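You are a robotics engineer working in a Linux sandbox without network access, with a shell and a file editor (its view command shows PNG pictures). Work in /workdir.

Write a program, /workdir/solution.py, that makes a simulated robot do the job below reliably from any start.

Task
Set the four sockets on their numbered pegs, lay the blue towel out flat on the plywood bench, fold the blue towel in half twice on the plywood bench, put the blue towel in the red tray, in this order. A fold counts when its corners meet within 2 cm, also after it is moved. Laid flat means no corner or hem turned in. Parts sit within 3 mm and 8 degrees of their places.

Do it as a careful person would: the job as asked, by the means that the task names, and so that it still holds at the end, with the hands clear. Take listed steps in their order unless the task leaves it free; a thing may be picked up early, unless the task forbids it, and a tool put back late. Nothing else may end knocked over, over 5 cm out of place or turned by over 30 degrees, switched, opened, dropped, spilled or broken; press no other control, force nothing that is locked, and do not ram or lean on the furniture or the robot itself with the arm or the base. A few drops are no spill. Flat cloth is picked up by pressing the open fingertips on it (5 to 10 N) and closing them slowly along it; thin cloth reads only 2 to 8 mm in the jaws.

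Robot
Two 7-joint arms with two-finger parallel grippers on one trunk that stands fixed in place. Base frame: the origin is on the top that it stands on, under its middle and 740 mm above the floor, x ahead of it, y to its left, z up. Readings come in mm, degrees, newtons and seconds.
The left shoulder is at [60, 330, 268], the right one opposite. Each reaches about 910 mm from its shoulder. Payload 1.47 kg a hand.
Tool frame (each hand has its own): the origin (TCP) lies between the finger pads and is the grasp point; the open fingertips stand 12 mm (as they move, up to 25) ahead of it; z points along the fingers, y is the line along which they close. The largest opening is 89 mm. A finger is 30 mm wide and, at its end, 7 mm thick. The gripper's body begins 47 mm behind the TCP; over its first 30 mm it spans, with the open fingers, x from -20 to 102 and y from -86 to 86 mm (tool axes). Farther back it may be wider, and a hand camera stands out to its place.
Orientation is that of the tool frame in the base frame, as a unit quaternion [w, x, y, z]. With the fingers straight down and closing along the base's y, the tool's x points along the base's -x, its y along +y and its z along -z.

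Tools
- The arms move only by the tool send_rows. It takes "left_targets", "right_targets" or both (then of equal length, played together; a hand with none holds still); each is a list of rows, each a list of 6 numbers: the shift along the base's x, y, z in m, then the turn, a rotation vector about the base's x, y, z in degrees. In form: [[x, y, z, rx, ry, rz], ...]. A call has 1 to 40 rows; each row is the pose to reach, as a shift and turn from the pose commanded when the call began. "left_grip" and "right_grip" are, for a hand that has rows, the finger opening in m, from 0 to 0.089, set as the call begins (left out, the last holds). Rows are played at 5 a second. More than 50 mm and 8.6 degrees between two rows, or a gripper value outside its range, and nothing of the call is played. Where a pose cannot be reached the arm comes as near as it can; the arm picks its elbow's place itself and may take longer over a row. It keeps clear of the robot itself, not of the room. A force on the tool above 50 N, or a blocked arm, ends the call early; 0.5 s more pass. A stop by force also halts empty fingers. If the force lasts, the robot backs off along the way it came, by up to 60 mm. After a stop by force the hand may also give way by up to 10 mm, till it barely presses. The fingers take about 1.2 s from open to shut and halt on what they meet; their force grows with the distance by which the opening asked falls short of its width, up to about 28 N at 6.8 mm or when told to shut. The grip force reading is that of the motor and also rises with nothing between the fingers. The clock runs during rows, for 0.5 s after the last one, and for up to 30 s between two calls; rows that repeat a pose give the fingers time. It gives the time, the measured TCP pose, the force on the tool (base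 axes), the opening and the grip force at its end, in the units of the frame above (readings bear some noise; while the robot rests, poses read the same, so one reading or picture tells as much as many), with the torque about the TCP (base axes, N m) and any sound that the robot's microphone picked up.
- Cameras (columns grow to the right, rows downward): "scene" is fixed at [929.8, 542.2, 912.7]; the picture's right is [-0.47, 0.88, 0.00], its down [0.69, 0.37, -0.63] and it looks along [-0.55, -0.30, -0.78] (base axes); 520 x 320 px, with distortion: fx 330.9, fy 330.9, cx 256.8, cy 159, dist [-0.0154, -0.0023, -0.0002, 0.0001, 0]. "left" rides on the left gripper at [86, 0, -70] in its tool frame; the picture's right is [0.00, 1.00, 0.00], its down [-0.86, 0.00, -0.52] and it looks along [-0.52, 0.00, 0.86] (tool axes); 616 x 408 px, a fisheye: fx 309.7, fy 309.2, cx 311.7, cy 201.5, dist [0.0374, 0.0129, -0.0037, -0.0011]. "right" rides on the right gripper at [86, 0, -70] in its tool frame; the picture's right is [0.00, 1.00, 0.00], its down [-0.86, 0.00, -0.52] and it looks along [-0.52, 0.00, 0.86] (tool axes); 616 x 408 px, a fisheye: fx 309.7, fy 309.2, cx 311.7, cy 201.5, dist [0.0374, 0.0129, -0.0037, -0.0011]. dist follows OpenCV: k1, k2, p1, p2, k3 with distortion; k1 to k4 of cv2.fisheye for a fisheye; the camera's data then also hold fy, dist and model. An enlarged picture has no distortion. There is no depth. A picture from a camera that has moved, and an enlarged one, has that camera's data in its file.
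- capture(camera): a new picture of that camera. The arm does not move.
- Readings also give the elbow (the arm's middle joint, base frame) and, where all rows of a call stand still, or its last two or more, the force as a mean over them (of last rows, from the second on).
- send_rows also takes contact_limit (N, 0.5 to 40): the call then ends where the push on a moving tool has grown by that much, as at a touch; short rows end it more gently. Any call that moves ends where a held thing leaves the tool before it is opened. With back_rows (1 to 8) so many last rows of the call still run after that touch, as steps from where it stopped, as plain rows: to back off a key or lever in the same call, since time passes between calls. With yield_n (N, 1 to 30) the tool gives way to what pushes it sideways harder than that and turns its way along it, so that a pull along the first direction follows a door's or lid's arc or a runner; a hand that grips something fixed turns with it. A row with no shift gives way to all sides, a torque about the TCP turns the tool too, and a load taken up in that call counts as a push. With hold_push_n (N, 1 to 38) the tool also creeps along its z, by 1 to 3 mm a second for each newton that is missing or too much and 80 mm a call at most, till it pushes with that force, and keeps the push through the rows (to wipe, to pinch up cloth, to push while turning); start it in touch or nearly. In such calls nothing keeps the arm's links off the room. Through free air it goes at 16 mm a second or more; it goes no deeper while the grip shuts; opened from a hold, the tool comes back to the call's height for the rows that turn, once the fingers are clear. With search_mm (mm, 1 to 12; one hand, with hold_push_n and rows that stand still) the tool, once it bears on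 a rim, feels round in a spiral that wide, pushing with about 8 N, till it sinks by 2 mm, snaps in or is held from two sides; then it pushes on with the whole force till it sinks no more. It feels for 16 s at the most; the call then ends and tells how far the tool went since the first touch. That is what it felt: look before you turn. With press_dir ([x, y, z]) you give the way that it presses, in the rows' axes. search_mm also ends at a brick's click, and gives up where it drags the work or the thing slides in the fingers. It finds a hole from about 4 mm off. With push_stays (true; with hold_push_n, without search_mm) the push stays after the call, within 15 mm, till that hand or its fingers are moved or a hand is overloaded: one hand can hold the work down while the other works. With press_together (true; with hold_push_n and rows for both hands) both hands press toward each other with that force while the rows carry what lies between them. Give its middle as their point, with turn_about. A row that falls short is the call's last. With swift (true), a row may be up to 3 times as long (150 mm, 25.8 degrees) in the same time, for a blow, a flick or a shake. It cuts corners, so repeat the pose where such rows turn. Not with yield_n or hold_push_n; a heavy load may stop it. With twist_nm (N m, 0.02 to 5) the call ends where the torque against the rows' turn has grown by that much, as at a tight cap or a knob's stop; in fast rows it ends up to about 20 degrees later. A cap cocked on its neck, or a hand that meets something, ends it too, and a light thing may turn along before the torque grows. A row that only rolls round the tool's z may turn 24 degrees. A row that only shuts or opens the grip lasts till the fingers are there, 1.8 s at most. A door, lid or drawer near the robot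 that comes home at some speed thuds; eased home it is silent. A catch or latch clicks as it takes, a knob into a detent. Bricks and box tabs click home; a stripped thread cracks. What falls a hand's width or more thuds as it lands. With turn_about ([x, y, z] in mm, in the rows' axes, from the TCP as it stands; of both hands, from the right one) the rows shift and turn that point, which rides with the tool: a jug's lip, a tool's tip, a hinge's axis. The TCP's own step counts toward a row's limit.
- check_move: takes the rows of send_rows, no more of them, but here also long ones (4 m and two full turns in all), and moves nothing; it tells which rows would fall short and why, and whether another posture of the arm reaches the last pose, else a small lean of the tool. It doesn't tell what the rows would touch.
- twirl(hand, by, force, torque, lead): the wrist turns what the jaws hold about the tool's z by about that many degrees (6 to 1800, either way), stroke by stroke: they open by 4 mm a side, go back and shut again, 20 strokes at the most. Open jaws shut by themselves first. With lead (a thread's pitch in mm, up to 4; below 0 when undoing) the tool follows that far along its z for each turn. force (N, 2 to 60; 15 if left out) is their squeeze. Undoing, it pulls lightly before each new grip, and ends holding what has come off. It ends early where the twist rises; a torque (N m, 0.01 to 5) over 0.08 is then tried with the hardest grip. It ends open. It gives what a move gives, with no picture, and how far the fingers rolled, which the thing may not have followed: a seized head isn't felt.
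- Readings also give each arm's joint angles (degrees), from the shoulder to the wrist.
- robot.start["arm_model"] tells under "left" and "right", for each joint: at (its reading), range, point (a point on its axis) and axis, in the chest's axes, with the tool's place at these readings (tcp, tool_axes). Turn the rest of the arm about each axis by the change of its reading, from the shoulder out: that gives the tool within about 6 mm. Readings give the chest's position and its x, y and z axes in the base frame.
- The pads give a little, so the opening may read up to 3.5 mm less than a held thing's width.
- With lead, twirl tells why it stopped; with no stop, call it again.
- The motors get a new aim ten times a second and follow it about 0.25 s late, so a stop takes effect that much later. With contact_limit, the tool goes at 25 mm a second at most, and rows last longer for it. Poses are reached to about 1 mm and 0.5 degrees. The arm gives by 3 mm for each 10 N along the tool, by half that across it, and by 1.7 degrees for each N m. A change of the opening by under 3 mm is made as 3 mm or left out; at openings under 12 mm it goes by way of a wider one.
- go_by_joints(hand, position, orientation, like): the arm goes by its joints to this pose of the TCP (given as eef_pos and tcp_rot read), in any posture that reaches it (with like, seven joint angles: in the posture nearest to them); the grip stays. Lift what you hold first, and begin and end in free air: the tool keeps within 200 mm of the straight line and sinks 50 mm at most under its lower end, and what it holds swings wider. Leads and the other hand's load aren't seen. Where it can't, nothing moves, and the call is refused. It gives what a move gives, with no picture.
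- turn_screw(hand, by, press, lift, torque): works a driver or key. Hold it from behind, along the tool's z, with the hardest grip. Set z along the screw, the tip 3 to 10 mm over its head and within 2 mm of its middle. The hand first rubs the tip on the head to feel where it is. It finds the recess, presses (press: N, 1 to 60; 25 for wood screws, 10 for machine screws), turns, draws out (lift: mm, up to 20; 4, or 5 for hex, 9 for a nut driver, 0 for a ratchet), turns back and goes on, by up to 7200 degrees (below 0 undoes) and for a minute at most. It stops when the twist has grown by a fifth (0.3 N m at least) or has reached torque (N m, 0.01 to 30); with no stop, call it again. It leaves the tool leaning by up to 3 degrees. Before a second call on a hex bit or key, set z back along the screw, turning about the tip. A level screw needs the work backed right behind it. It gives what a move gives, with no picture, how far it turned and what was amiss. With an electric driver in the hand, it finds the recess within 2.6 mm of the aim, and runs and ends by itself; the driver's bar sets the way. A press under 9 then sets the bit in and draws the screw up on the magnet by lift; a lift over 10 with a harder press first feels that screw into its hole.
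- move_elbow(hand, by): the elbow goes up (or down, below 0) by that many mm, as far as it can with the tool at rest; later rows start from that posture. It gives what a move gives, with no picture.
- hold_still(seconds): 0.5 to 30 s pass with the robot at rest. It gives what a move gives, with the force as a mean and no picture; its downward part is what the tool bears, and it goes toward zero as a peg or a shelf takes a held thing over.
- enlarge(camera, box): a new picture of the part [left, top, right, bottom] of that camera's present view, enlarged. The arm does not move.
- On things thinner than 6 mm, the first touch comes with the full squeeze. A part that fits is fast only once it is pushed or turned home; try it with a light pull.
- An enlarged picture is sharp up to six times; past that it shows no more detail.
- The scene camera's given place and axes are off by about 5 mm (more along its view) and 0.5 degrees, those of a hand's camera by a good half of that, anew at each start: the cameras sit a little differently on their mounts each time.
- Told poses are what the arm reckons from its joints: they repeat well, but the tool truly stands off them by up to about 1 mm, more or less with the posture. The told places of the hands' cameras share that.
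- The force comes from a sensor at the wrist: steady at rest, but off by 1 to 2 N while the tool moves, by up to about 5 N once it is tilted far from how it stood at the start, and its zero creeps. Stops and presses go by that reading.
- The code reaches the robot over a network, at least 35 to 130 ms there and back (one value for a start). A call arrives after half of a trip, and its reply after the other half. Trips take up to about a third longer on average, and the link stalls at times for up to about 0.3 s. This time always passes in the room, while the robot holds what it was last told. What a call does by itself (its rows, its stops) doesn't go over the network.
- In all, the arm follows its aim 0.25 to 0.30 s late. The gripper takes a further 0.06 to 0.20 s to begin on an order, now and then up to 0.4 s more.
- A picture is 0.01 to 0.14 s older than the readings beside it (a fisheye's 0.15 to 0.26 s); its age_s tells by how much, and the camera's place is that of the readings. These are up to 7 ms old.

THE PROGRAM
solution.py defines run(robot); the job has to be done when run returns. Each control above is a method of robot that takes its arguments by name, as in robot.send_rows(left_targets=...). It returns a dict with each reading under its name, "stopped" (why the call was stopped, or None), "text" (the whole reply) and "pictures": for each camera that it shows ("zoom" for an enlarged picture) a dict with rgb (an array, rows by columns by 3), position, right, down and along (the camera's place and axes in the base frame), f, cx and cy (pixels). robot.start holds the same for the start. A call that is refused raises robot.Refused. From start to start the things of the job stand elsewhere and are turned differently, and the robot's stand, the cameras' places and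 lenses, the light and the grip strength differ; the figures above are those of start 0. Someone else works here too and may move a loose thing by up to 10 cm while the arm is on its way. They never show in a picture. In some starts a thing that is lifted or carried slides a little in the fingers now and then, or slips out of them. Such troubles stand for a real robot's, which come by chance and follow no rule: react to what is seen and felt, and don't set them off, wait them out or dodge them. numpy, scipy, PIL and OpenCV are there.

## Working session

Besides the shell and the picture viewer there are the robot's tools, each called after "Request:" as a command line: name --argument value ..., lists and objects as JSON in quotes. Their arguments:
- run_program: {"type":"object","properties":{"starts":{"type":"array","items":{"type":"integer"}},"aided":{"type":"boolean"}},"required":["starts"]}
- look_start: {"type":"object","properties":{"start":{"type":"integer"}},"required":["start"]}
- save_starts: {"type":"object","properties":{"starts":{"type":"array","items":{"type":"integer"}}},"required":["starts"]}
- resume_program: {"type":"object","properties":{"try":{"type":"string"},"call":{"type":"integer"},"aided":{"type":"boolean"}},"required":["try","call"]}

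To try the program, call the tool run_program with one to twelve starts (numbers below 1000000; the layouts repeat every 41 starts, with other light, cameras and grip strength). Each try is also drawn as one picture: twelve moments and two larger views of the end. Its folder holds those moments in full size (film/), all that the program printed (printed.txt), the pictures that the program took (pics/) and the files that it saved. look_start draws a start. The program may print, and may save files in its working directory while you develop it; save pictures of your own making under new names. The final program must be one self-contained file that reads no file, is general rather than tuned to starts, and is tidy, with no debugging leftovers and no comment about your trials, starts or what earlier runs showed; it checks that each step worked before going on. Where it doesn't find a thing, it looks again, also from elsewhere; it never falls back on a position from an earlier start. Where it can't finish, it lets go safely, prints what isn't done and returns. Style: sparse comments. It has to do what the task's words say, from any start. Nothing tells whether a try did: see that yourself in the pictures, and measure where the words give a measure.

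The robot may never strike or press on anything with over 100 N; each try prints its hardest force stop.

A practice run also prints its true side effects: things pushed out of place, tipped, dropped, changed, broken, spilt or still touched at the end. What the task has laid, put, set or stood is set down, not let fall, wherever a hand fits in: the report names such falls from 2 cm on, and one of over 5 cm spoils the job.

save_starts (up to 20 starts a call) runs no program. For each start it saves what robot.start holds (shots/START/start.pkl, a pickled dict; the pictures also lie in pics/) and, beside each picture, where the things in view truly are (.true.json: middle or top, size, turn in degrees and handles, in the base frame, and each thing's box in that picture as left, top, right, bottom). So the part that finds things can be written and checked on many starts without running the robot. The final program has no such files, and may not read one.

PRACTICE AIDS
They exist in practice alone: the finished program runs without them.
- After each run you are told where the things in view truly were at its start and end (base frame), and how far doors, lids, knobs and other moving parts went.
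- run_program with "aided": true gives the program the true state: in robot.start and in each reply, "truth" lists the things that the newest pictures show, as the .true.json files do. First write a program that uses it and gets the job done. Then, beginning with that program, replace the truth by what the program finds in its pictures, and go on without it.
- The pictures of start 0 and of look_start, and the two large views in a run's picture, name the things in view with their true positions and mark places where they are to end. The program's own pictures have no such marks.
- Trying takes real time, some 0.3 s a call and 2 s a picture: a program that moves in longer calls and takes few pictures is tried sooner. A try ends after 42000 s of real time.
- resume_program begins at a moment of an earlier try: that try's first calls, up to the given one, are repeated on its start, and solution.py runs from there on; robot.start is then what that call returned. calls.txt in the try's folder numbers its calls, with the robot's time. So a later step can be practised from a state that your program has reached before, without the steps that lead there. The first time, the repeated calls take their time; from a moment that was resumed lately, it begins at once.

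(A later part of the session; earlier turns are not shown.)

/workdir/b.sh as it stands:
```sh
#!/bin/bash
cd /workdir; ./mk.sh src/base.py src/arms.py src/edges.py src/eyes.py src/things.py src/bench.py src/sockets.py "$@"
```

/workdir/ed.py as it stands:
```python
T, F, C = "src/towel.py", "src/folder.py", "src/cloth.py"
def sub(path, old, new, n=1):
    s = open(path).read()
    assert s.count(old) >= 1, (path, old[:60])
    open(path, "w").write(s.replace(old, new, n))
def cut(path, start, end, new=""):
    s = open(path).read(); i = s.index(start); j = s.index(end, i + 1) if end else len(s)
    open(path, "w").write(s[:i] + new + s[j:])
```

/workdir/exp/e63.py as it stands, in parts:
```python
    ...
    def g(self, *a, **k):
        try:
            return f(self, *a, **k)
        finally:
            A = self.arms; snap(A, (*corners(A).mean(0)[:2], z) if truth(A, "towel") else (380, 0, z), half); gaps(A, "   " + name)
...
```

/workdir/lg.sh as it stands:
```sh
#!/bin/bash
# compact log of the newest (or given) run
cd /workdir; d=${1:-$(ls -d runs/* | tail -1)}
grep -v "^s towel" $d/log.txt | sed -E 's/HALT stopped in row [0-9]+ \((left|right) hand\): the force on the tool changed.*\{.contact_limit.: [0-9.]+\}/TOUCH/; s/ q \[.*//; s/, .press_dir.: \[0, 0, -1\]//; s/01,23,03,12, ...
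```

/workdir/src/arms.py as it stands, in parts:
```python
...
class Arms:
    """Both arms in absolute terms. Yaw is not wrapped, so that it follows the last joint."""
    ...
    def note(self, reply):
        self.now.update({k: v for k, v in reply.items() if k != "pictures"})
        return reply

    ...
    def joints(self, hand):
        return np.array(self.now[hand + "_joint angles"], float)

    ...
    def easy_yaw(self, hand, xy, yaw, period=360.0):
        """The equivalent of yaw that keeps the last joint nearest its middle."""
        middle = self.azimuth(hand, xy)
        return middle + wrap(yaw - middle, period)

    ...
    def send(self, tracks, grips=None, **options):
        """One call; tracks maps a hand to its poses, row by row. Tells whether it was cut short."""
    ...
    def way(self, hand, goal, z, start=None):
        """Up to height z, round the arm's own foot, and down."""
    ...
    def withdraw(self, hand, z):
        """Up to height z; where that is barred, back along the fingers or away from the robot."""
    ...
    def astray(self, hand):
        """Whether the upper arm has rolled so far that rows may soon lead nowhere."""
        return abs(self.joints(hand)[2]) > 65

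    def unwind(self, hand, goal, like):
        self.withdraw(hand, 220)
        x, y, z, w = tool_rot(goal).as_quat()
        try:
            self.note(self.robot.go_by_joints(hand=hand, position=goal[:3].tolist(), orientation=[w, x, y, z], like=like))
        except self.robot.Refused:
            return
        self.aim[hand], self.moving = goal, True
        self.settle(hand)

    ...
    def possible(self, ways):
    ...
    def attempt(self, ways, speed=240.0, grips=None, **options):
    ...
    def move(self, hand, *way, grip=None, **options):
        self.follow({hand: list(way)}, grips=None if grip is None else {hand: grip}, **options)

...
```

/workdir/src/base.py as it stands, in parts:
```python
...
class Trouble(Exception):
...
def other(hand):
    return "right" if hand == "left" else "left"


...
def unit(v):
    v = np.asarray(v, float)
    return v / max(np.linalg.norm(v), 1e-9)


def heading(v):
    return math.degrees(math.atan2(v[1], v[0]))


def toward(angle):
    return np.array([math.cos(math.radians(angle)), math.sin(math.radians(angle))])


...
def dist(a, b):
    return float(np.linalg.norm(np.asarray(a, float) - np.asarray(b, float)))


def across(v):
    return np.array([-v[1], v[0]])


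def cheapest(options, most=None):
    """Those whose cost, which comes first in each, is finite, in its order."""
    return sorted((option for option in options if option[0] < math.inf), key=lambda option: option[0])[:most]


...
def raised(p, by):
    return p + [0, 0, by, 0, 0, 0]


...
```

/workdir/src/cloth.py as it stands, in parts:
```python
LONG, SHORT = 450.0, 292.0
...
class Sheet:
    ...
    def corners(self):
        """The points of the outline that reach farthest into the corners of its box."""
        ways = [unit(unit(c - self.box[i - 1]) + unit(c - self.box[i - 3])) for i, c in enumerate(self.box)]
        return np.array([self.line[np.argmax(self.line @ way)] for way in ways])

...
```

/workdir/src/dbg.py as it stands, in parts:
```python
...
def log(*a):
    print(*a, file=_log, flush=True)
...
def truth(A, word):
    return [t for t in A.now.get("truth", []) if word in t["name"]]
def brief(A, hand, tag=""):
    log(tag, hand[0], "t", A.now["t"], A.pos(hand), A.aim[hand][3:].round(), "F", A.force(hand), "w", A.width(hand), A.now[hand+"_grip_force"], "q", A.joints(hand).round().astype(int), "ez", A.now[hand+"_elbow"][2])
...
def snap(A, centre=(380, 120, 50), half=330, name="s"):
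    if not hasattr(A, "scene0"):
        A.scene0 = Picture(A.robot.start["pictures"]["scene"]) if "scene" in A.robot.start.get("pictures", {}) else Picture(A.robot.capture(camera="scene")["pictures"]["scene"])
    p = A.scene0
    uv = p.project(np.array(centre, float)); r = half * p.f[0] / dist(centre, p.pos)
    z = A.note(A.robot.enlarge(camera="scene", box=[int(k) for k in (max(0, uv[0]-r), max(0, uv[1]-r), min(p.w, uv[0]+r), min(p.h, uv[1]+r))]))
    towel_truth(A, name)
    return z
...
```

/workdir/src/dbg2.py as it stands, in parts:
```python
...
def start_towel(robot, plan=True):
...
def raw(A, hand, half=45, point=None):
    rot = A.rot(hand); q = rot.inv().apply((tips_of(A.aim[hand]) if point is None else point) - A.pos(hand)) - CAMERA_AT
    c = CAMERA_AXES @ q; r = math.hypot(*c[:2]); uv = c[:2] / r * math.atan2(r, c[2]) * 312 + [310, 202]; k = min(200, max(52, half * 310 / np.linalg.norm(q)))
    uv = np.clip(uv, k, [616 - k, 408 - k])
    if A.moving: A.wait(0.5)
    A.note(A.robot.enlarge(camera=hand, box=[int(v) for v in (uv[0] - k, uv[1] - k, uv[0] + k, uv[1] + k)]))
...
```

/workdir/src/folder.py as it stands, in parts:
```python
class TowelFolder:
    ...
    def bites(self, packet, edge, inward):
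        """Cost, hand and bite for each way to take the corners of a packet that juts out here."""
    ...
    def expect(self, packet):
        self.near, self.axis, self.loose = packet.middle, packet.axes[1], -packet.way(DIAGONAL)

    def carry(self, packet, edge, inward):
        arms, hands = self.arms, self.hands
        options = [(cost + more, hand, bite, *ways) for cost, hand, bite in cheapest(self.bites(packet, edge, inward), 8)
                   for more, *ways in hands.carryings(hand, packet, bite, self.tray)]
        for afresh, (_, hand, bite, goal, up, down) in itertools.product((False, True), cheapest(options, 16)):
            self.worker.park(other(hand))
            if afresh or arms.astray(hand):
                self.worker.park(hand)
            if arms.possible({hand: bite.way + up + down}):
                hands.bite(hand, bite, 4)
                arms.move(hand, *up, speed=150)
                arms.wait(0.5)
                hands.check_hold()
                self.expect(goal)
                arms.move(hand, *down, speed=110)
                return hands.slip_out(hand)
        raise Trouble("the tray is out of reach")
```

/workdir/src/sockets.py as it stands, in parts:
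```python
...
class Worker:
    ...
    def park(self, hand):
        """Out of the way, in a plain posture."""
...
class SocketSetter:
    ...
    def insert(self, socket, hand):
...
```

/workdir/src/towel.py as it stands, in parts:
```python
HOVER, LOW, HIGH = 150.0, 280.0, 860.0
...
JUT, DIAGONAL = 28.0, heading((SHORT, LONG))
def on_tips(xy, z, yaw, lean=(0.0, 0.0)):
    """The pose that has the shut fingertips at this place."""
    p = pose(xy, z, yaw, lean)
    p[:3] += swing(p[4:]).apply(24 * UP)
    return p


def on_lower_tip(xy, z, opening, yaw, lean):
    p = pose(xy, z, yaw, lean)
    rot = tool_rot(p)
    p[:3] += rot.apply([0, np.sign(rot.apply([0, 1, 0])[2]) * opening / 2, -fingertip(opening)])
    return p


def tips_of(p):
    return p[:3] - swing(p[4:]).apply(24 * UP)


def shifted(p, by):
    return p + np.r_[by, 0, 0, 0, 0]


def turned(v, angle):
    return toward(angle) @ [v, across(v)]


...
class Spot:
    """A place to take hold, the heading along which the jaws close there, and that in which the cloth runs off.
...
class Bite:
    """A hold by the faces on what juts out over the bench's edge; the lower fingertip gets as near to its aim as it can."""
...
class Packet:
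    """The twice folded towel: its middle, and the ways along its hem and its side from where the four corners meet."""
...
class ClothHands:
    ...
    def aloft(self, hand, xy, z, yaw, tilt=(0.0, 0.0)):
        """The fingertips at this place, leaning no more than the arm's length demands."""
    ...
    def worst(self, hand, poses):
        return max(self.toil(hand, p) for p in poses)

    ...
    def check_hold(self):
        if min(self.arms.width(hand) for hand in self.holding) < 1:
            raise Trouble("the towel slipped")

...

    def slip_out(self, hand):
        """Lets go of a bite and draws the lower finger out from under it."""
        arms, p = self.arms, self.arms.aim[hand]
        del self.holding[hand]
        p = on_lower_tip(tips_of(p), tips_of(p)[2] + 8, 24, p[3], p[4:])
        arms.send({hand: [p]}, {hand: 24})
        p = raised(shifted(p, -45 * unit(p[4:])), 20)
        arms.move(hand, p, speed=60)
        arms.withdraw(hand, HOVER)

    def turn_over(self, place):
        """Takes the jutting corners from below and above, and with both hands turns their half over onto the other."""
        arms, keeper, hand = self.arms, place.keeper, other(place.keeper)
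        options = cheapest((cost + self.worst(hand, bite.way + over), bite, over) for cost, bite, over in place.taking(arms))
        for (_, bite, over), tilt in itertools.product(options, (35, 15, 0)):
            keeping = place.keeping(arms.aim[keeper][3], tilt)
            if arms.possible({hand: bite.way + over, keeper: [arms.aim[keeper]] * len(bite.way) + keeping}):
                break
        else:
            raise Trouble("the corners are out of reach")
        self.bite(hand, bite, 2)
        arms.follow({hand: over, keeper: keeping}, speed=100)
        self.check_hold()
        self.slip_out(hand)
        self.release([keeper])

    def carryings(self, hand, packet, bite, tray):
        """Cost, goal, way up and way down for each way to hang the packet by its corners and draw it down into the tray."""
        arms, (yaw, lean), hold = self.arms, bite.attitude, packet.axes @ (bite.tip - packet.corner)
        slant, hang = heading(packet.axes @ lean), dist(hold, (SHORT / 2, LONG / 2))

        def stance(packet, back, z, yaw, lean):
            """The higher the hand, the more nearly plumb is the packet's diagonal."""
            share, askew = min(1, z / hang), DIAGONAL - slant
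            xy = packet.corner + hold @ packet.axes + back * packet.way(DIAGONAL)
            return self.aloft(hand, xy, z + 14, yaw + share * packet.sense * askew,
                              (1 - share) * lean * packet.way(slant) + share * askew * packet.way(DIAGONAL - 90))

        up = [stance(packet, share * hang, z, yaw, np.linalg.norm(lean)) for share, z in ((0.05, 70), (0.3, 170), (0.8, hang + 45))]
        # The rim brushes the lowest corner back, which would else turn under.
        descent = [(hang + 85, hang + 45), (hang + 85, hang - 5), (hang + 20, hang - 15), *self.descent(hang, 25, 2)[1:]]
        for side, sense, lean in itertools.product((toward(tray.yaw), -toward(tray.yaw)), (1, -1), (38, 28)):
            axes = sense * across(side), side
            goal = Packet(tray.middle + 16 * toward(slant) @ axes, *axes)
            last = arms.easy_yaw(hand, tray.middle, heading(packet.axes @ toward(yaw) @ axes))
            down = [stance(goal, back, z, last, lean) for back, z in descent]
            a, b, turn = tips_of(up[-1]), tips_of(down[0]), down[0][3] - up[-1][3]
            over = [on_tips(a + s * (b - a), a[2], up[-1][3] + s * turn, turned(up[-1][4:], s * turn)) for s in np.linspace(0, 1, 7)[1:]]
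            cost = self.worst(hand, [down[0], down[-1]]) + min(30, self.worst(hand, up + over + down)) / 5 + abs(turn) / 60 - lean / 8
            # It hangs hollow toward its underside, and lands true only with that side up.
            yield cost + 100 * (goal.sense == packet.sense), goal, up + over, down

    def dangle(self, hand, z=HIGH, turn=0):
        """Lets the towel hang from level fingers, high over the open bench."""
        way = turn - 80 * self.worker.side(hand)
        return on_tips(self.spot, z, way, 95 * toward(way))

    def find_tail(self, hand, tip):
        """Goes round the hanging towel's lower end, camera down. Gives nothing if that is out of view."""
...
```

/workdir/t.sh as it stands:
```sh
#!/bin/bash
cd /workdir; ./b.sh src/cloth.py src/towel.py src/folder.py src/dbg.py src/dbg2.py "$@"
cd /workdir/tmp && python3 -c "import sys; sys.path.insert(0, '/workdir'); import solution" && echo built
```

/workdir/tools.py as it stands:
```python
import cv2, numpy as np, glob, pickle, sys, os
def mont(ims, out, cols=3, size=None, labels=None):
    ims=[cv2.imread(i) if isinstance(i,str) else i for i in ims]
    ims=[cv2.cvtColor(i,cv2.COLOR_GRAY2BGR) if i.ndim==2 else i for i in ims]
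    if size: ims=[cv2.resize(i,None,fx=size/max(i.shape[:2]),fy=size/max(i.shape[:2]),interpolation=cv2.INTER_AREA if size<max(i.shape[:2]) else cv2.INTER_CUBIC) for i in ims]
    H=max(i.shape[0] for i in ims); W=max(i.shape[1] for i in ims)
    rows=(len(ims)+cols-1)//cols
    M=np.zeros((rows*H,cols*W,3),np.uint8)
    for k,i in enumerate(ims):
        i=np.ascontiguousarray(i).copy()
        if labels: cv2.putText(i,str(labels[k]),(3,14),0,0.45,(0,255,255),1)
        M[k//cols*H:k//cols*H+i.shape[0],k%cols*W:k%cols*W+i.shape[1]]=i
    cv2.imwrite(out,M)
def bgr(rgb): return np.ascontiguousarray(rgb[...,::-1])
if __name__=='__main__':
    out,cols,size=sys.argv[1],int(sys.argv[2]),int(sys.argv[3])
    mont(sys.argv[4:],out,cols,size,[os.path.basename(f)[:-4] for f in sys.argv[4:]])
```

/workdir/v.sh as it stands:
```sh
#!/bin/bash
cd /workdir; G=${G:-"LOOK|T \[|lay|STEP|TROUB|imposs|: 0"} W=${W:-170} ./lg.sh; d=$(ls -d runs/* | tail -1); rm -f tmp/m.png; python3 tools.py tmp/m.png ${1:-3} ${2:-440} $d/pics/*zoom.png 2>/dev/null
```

View /workdir/tmp/m.png

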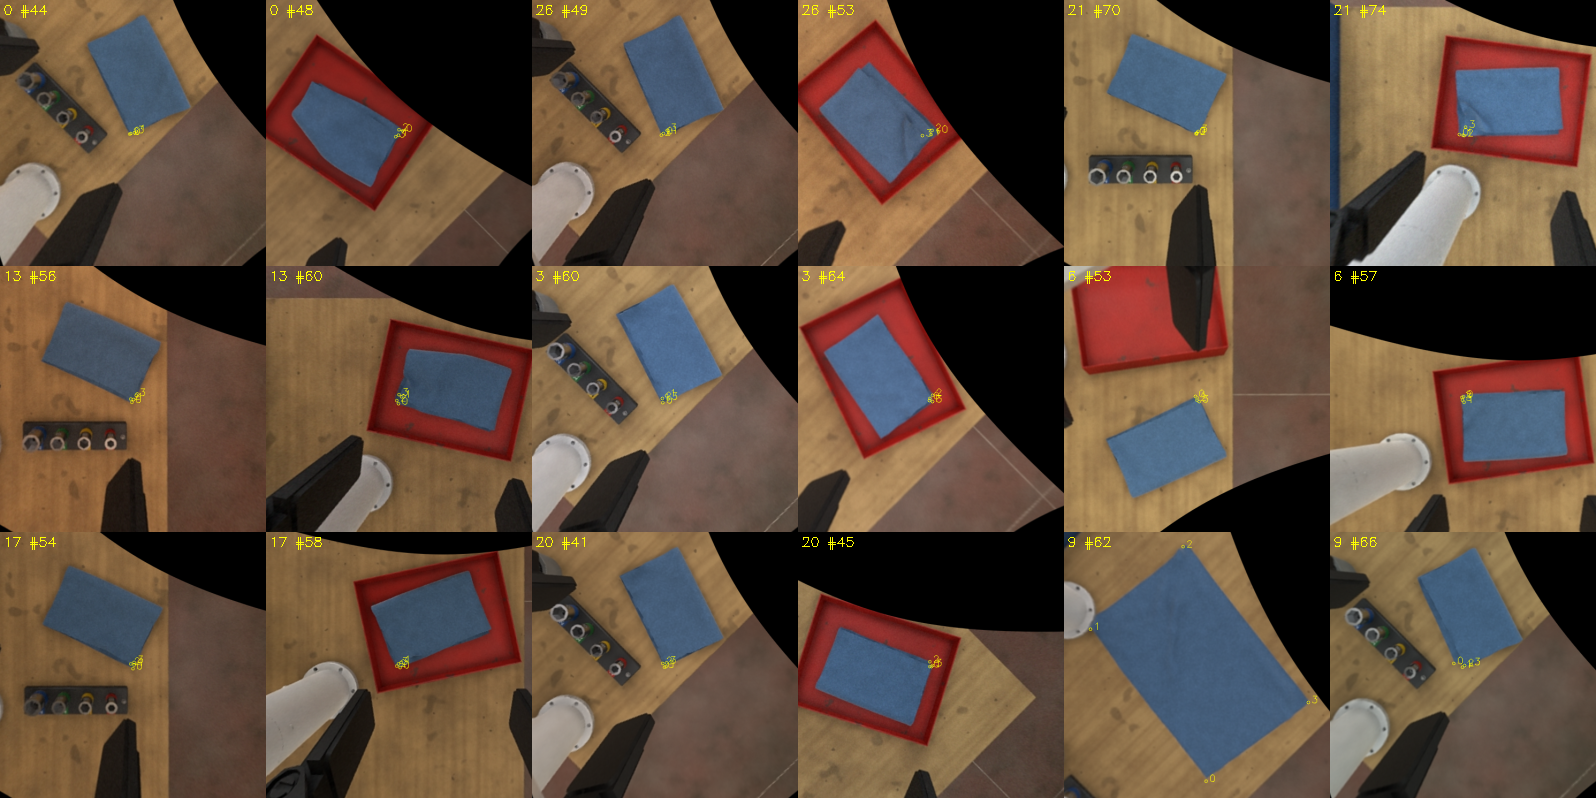

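```bash
cd /workdir && cat > tmp/ed1.py <<'EOF'
import sys; sys.path.insert(0,'/workdir')
from ed import *
cut(T, "    def carryings(self", "    def dangle(", '''    def carryings(self, hand, packet, bite, tray):
        """Cost, goal, way up and way down for each way to hang the packet by its corners and draw it down into the tray."""
        arms, (yaw, lean), hold = self.arms, bite.attitude, packet.axes @ (bite.tip - packet.corner)
        slant, hang = heading(packet.axes @ lean), dist(hold, (SHORT / 2, LONG / 2))

        def stance(packet, back, z, yaw, lean):
            """The higher the hand, the more nearly plumb is the packet's diagonal."""
            share, askew = np.clip((z - 30) / (hang - 30), 0, 1), DIAGONAL - slant
            xy = packet.corner + hold @ packet.axes + back * packet.way(DIAGONAL)
            return self.aloft(hand, xy, z, yaw + share * packet.sense * askew,
                              (1 - share) * lean * packet.way(slant) + share * askew * packet.way(DIAGONAL - 90))

        up = [stance(packet, share * hang, z, yaw, np.linalg.norm(lean)) for share, z in ((0.05, 85), (0.3, 185), (0.8, hang + 60))]
        # Drawn in over the rim, the lowest corner cannot turn under.
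        descent = (hang + 80, hang + 60), (hang + 80, hang), (hang + 55, hang - 65), (hang - 50, hang - 95), (70, 80), (0, 28)
        for side, sense, lean in itertools.product((toward(tray.yaw), -toward(tray.yaw)), (1, -1), (50, 38)):
            axes = sense * across(side), side
            goal = Packet(tray.middle + 16 * toward(slant) @ axes, *axes)
            last = arms.easy_yaw(hand, tray.middle, heading(packet.axes @ toward(yaw) @ axes))
            down = [stance(goal, back, z, last, lean) for back, z in descent]
            cost = self.worst(hand, [down[0], down[-1]]) / 2 + min(30, self.worst(hand, down)) / 5 + abs(last - yaw) / 60
            # It hangs hollow toward its underside, and lands true only with that side up.
            yield cost + dist(down[-1][4:], 50 * goal.way(slant)) / 3 + 100 * (goal.sense == packet.sense), goal, up, down

    def way_round(self, hand, goal):
        """The hand's lean turns with it."""
        p = self.arms.aim[hand]
        a, b, turn = tips_of(p), tips_of(goal), goal[3] - p[3]
        return [on_tips(a + s * (b - a), b[2], p[3] + s * turn, turned((1 - s) * p[4:] + s * turned(goal[4:], -turn), s * turn))
                for s in np.linspace(0, 1, 7)[1:]]

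''')
cut(T, "    def slip_out(self", "    def turn_over(", '''    def slip_out(self, hand):
        """Lets go of a bite and draws the fingers off it."""
        arms, p = self.arms, self.arms.aim[hand]
        del self.holding[hand]
        p = on_lower_tip(tips_of(p), max(20, tips_of(p)[2]), 12, p[3], p[4:])
        arms.send({hand: [p]}, {hand: 12})
        arms.move(hand, raised(shifted(p, -50 * unit(p[4:])), 12), speed=60)
        arms.withdraw(hand, HOVER)

''')
cut(F, "    def carry(self, packet", None, '''    def carry(self, packet, edge, inward):
        arms, hands, options = self.arms, self.hands, []
        for cost, hand, bite in cheapest(self.bites(packet, edge, inward), 8):
            ways = cheapest(hands.carryings(hand, packet, bite, self.tray))
            options += [(cost + more / 3, hand, bite, up, ways) for more, _, up, _ in ways[:1]]
        for (_, hand, bite, up, ways), afresh in itertools.product(cheapest(options), (False, True)):
            self.worker.park(other(hand))
            if afresh or arms.astray(hand):
                self.worker.park(hand)
            if arms.possible({hand: bite.way + up}):
                hands.bite(hand, bite, 4)
                arms.move(hand, *up, speed=150)
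                return self.put_in(hand, ways)
        raise Trouble("the corners are out of reach")

    def put_in(self, hand, ways):
        arms, hands = self.arms, self.hands
        for _, goal, _, down in ways:
            arms.lift_elbow(hand)
            over = hands.way_round(hand, down[0])
            if arms.possible({hand: over + down}) and not arms.attempt({hand: over}, speed=150) and arms.possible({hand: down}):
                hands.check_hold()
                self.expect(goal)
                arms.move(hand, *down, speed=110)
                return hands.slip_out(hand)
        raise Trouble("the tray is out of reach")
''')
sub("src/arms.py", "    def unwind(self", '''    def lift_elbow(self, hand):
        if self.astray(hand):
            with contextlib.suppress(self.robot.Refused):
                self.note(self.robot.move_elbow(hand=hand, by=200))

    def unwind(self''')
EOF
python3 tmp/ed1.py; cat > exp/e75.py <<'EOF'
def rel(A, tag, goal, half=170):
    c = np.array(truth(A, "towel")[0]["centre"])
    snap(A, c, half) if half else raw(A, "left", 70); C = corners(A); B = np.array([goal.way(DIAGONAL), goal.way(DIAGONAL - 90)]).T
    log("   REL", tag, np.c_[(C[:, :2] - goal.corner) @ B, C[:, 2]].round().astype(int).tolist(), spatial.distance.pdist(C).max().round())
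def run(robot):
    w = Arms.withdraw; Arms.withdraw = lambda *a: None
    F = start_towel(robot, False); Arms.withdraw = w; A, H, h = F.arms, F.hands, "left"
    p = A.aim[h]; p[3] = A.easy_yaw(h, p, p[3]); b = Bite.__new__(Bite); b.tip, b.attitude = tips_of(p)[:2], (p[3], p[4:]); H.holding[h] = Spot(b.tip, 0)
    ax, hold = (np.array([toward(45), toward(135)]), (35, 8)) if p[5] > 0 else (np.array([toward(180), toward(-90)]), (9, 30))
    pk = Packet(b.tip + np.subtract([73, 112.5], hold) @ ax, *ax)
    ways = cheapest(H.carryings(h, pk, b, F.tray)); log("REL", [(round(c, 1), g.corner.round()) for c, g, *_ in ways])
    A.move(h, *ways[0][2], speed=150); brief(A, h, "REL"); A.lift_elbow(h); log("REL", A.now["t"], A.joints(h))
    for c, goal, up, down in ways:
        over = H.way_round(h, down[0])
        if A.possible({h: over + down}): break
    A.move(h, *over, speed=150); A.note(robot.capture(camera="scene")); rel(A, "up", goal)
    for i, j in ((0, 3), (3, 4), (4, 9)):
        A.move(h, *down[i:j], speed=110); rel(A, j, goal)
    rel(A, A.aim[h].round(), goal, 0)
    H.slip_out(h); rel(A, "end", goal)
EOF
./t.sh exp/e75.py
```

```text
built
```

Request:
resume_program --try "117_start3" --call 331 --aided true

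```text
start 3: the program ran to its end; ended at 536 s after 20 calls; force stops 0; side effects: none; picture: runs/120_start3/film.png
truly, at the start (base frame, mm): thirteen millimetre socket middle [334.0, -87.0, 19.0], turned -30.0 degrees; seventeen millimetre socket middle [231.0, 64.0, 19.0], turned 93.0 degrees; nineteen millimetre socket middle [351.0, 40.0, 19.0], turned 35.0 degrees; twenty-four millimetre socket middle [140.0, -26.0, 19.0], turned 165.0 degrees; blue towel middle [390.0, 137.0, 18.0], its own corners [[348.0, 77.0, 3.0], [497.0, 156.0, 1.0], [451.0, 201.0, 21.0], [238.0, 85.0, 1.0]], 24% lying open; plywood bench top [318.0, 247.0, 0.0], turned 45.0 degrees; red tray top [616.0, 393.0, 4.0], turned 26.0 degrees; red tray middle [616.0, 393.0, 15.0], turned 26.0 degrees
truly, at the end (base frame, mm): thirteen millimetre socket middle [189.0, -191.0, 31.0], turned -46.0 degrees; seventeen millimetre socket middle [151.0, -154.0, 31.0], turned 135.0 degrees; nineteen millimetre socket middle [114.0, -117.0, 31.0], turned 45.0 degrees; twenty-four millimetre socket middle [77.0, -81.0, 31.0], turned 136.0 degrees; blue towel middle [629.0, 402.0, 8.0], its own corners [[514.0, 456.0, 7.0], [516.0, 468.0, 6.0], [520.0, 467.0, 11.0], [521.0, 473.0, 8.0]], 26% lying open; plywood bench top [318.0, 247.0, 0.0], turned 45.0 degrees; red tray top [616.0, 393.0, 4.0], turned 26.0 degrees; red tray middle [616.0, 393.0, 15.0], turned 26.0 degrees
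```

```bash
cd /workdir; W=260 G="REL|HALT|LOOK|TROUB|imposs|bite|pairs" ./v.sh 3 480
```

```text
REL [(np.float64(8.2), array([517., 465.])), (np.float64(9.6), array([517., 465.])), (np.float64(16.6), array([715., 324.])), (np.float64(16.6), array([715., 324.])), (np.float64(101.6), array([611., 273.])), (np.float64(105.4), array([611., 273.])), (np.float
REL l t 517.7 [520.7 167. 321.8] [12. 36. 8.] F [-0.8 -1.6 -0.2] w 4.1 27.8
REL 517.7 [-39.5 -37. 57.5 132.9 18.8 36.7 21.3]
 REL up [[345, -9, 314], [343, 3, 318], [346, 1, 320], [345, 8, 320]] 18.0
 REL 3 [[323, -5, 195], [320, 7, 196], [323, 7, 199], [321, 14, 197]] 19.0
 REL 4 [[218, -5, 166], [213, 8, 166], [216, 8, 169], [214, 14, 166]] 19.0
 REL 9 [[20, 0, 51], [15, 11, 46], [13, 12, 50], [12, 17, 44]] 20.0
 REL [537. 472. 47. 96. 38. 4.] [[20, 0, 51], [15, 11, 46], [15, 12, 50], [13, 18, 45]] 20.0
 REL end [[2, -10, 7], [-2, 2, 6], [2, 3, 11], [-1, 9, 8]] 18.0
```

View /workdir/tmp/m.png

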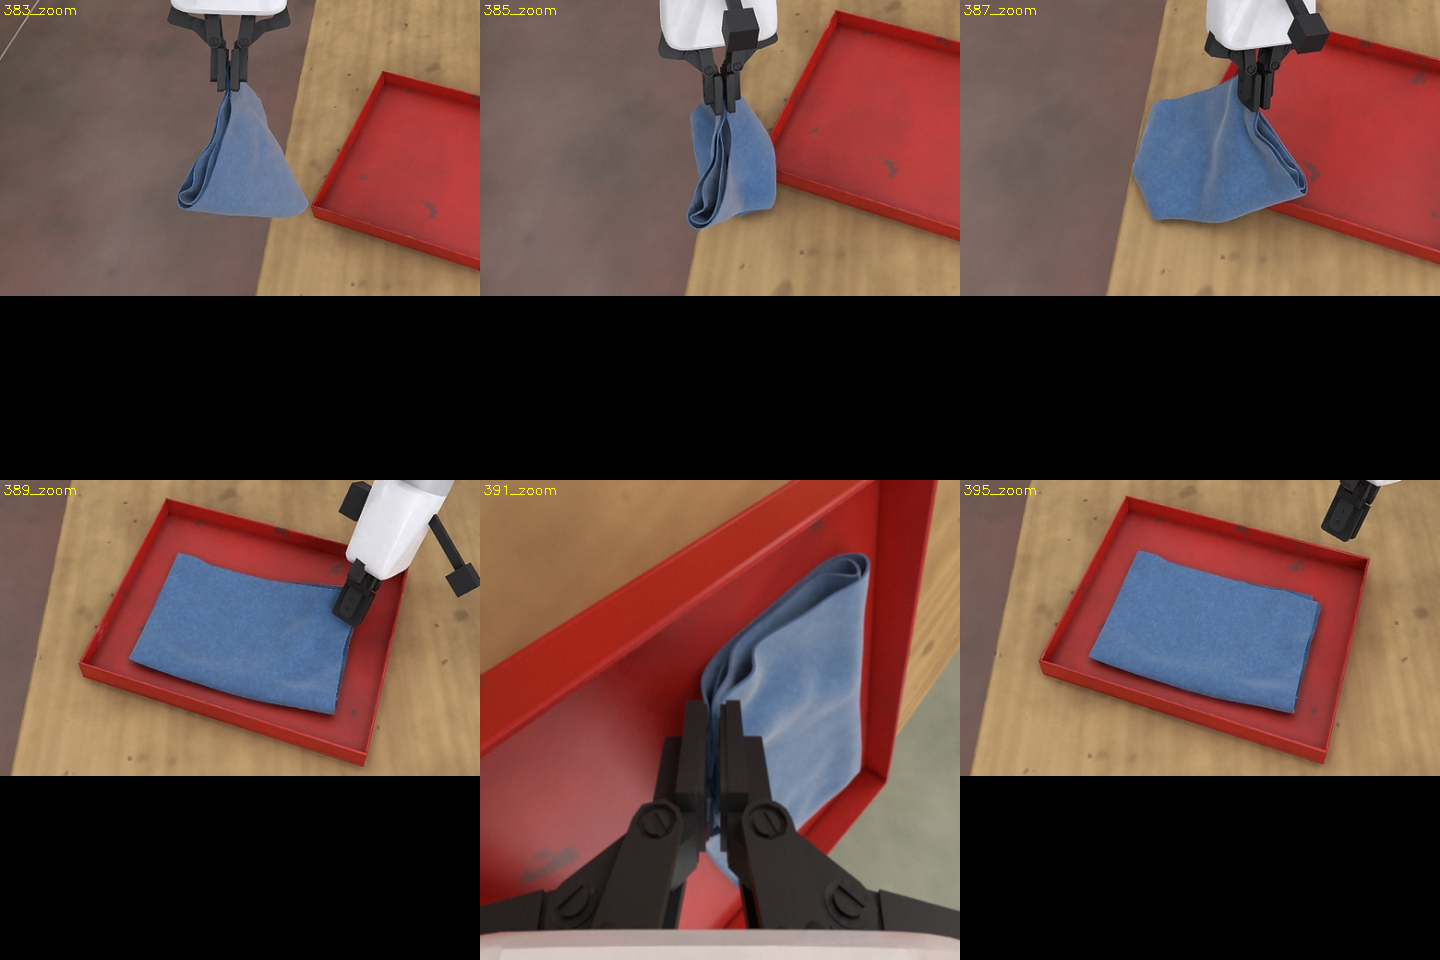

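```bash
cd /workdir; wc -l src/*.py; cat mk.sh t.sh; cat src/main.py; cat exp/full.py; nproc
```

```text
   268 src/arms.py
   171 src/base.py
    93 src/bench.py
   244 src/cloth.py
    89 src/dbg.py
    63 src/dbg2.py
    38 src/edges.py
    84 src/eyes.py
   347 src/folder.py
    13 src/main.py
   395 src/sockets.py
   262 src/things.py
   636 src/towel.py
  2703 total
#!/bin/bash
# usage: mk.sh file...  (concatenate into solution.py)
cd /workdir
: > solution.py
for f in "$@"; do cat $f >> solution.py; printf '\n\n' >> solution.py; done
python3 -m py_compile solution.py
#!/bin/bash
cd /workdir; ./b.sh src/cloth.py src/towel.py src/folder.py src/dbg.py src/dbg2.py "$@"
cd /workdir/tmp && python3 -c "import sys; sys.path.insert(0, '/workdir'); import solution" && echo built
def run(robot):
    worker = Worker(robot)
    steps = [("setting the sockets on their pegs", SocketSetter(worker).set_all),
             ("laying out, folding and stowing the towel", TowelFolder(worker).do_all)]
    try:
        while steps:
            steps[0][1]()
            del steps[0]
    except Trouble as trouble:
        print(f"Not done: {'; '.join(name for name, _ in steps)} ({trouble}).")
    for hand in HANDS:
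        with contextlib.suppress(Trouble):
            worker.park(hand)
TMAX = 800
def run(robot):
    W = Worker(robot)
    try:
        SocketSetter(W).set_all()
        log(f"[{W.arms.now['t']} #{_n[0]}] STEP sockets done")
        TowelFolder(W).do_all()
        log("STEP DONE")
    except (Trouble, SystemError) as e:
        log("TROUBLE end", e); print("TROUBLE", e)
    log("END", W.arms.now["t"])
2
```

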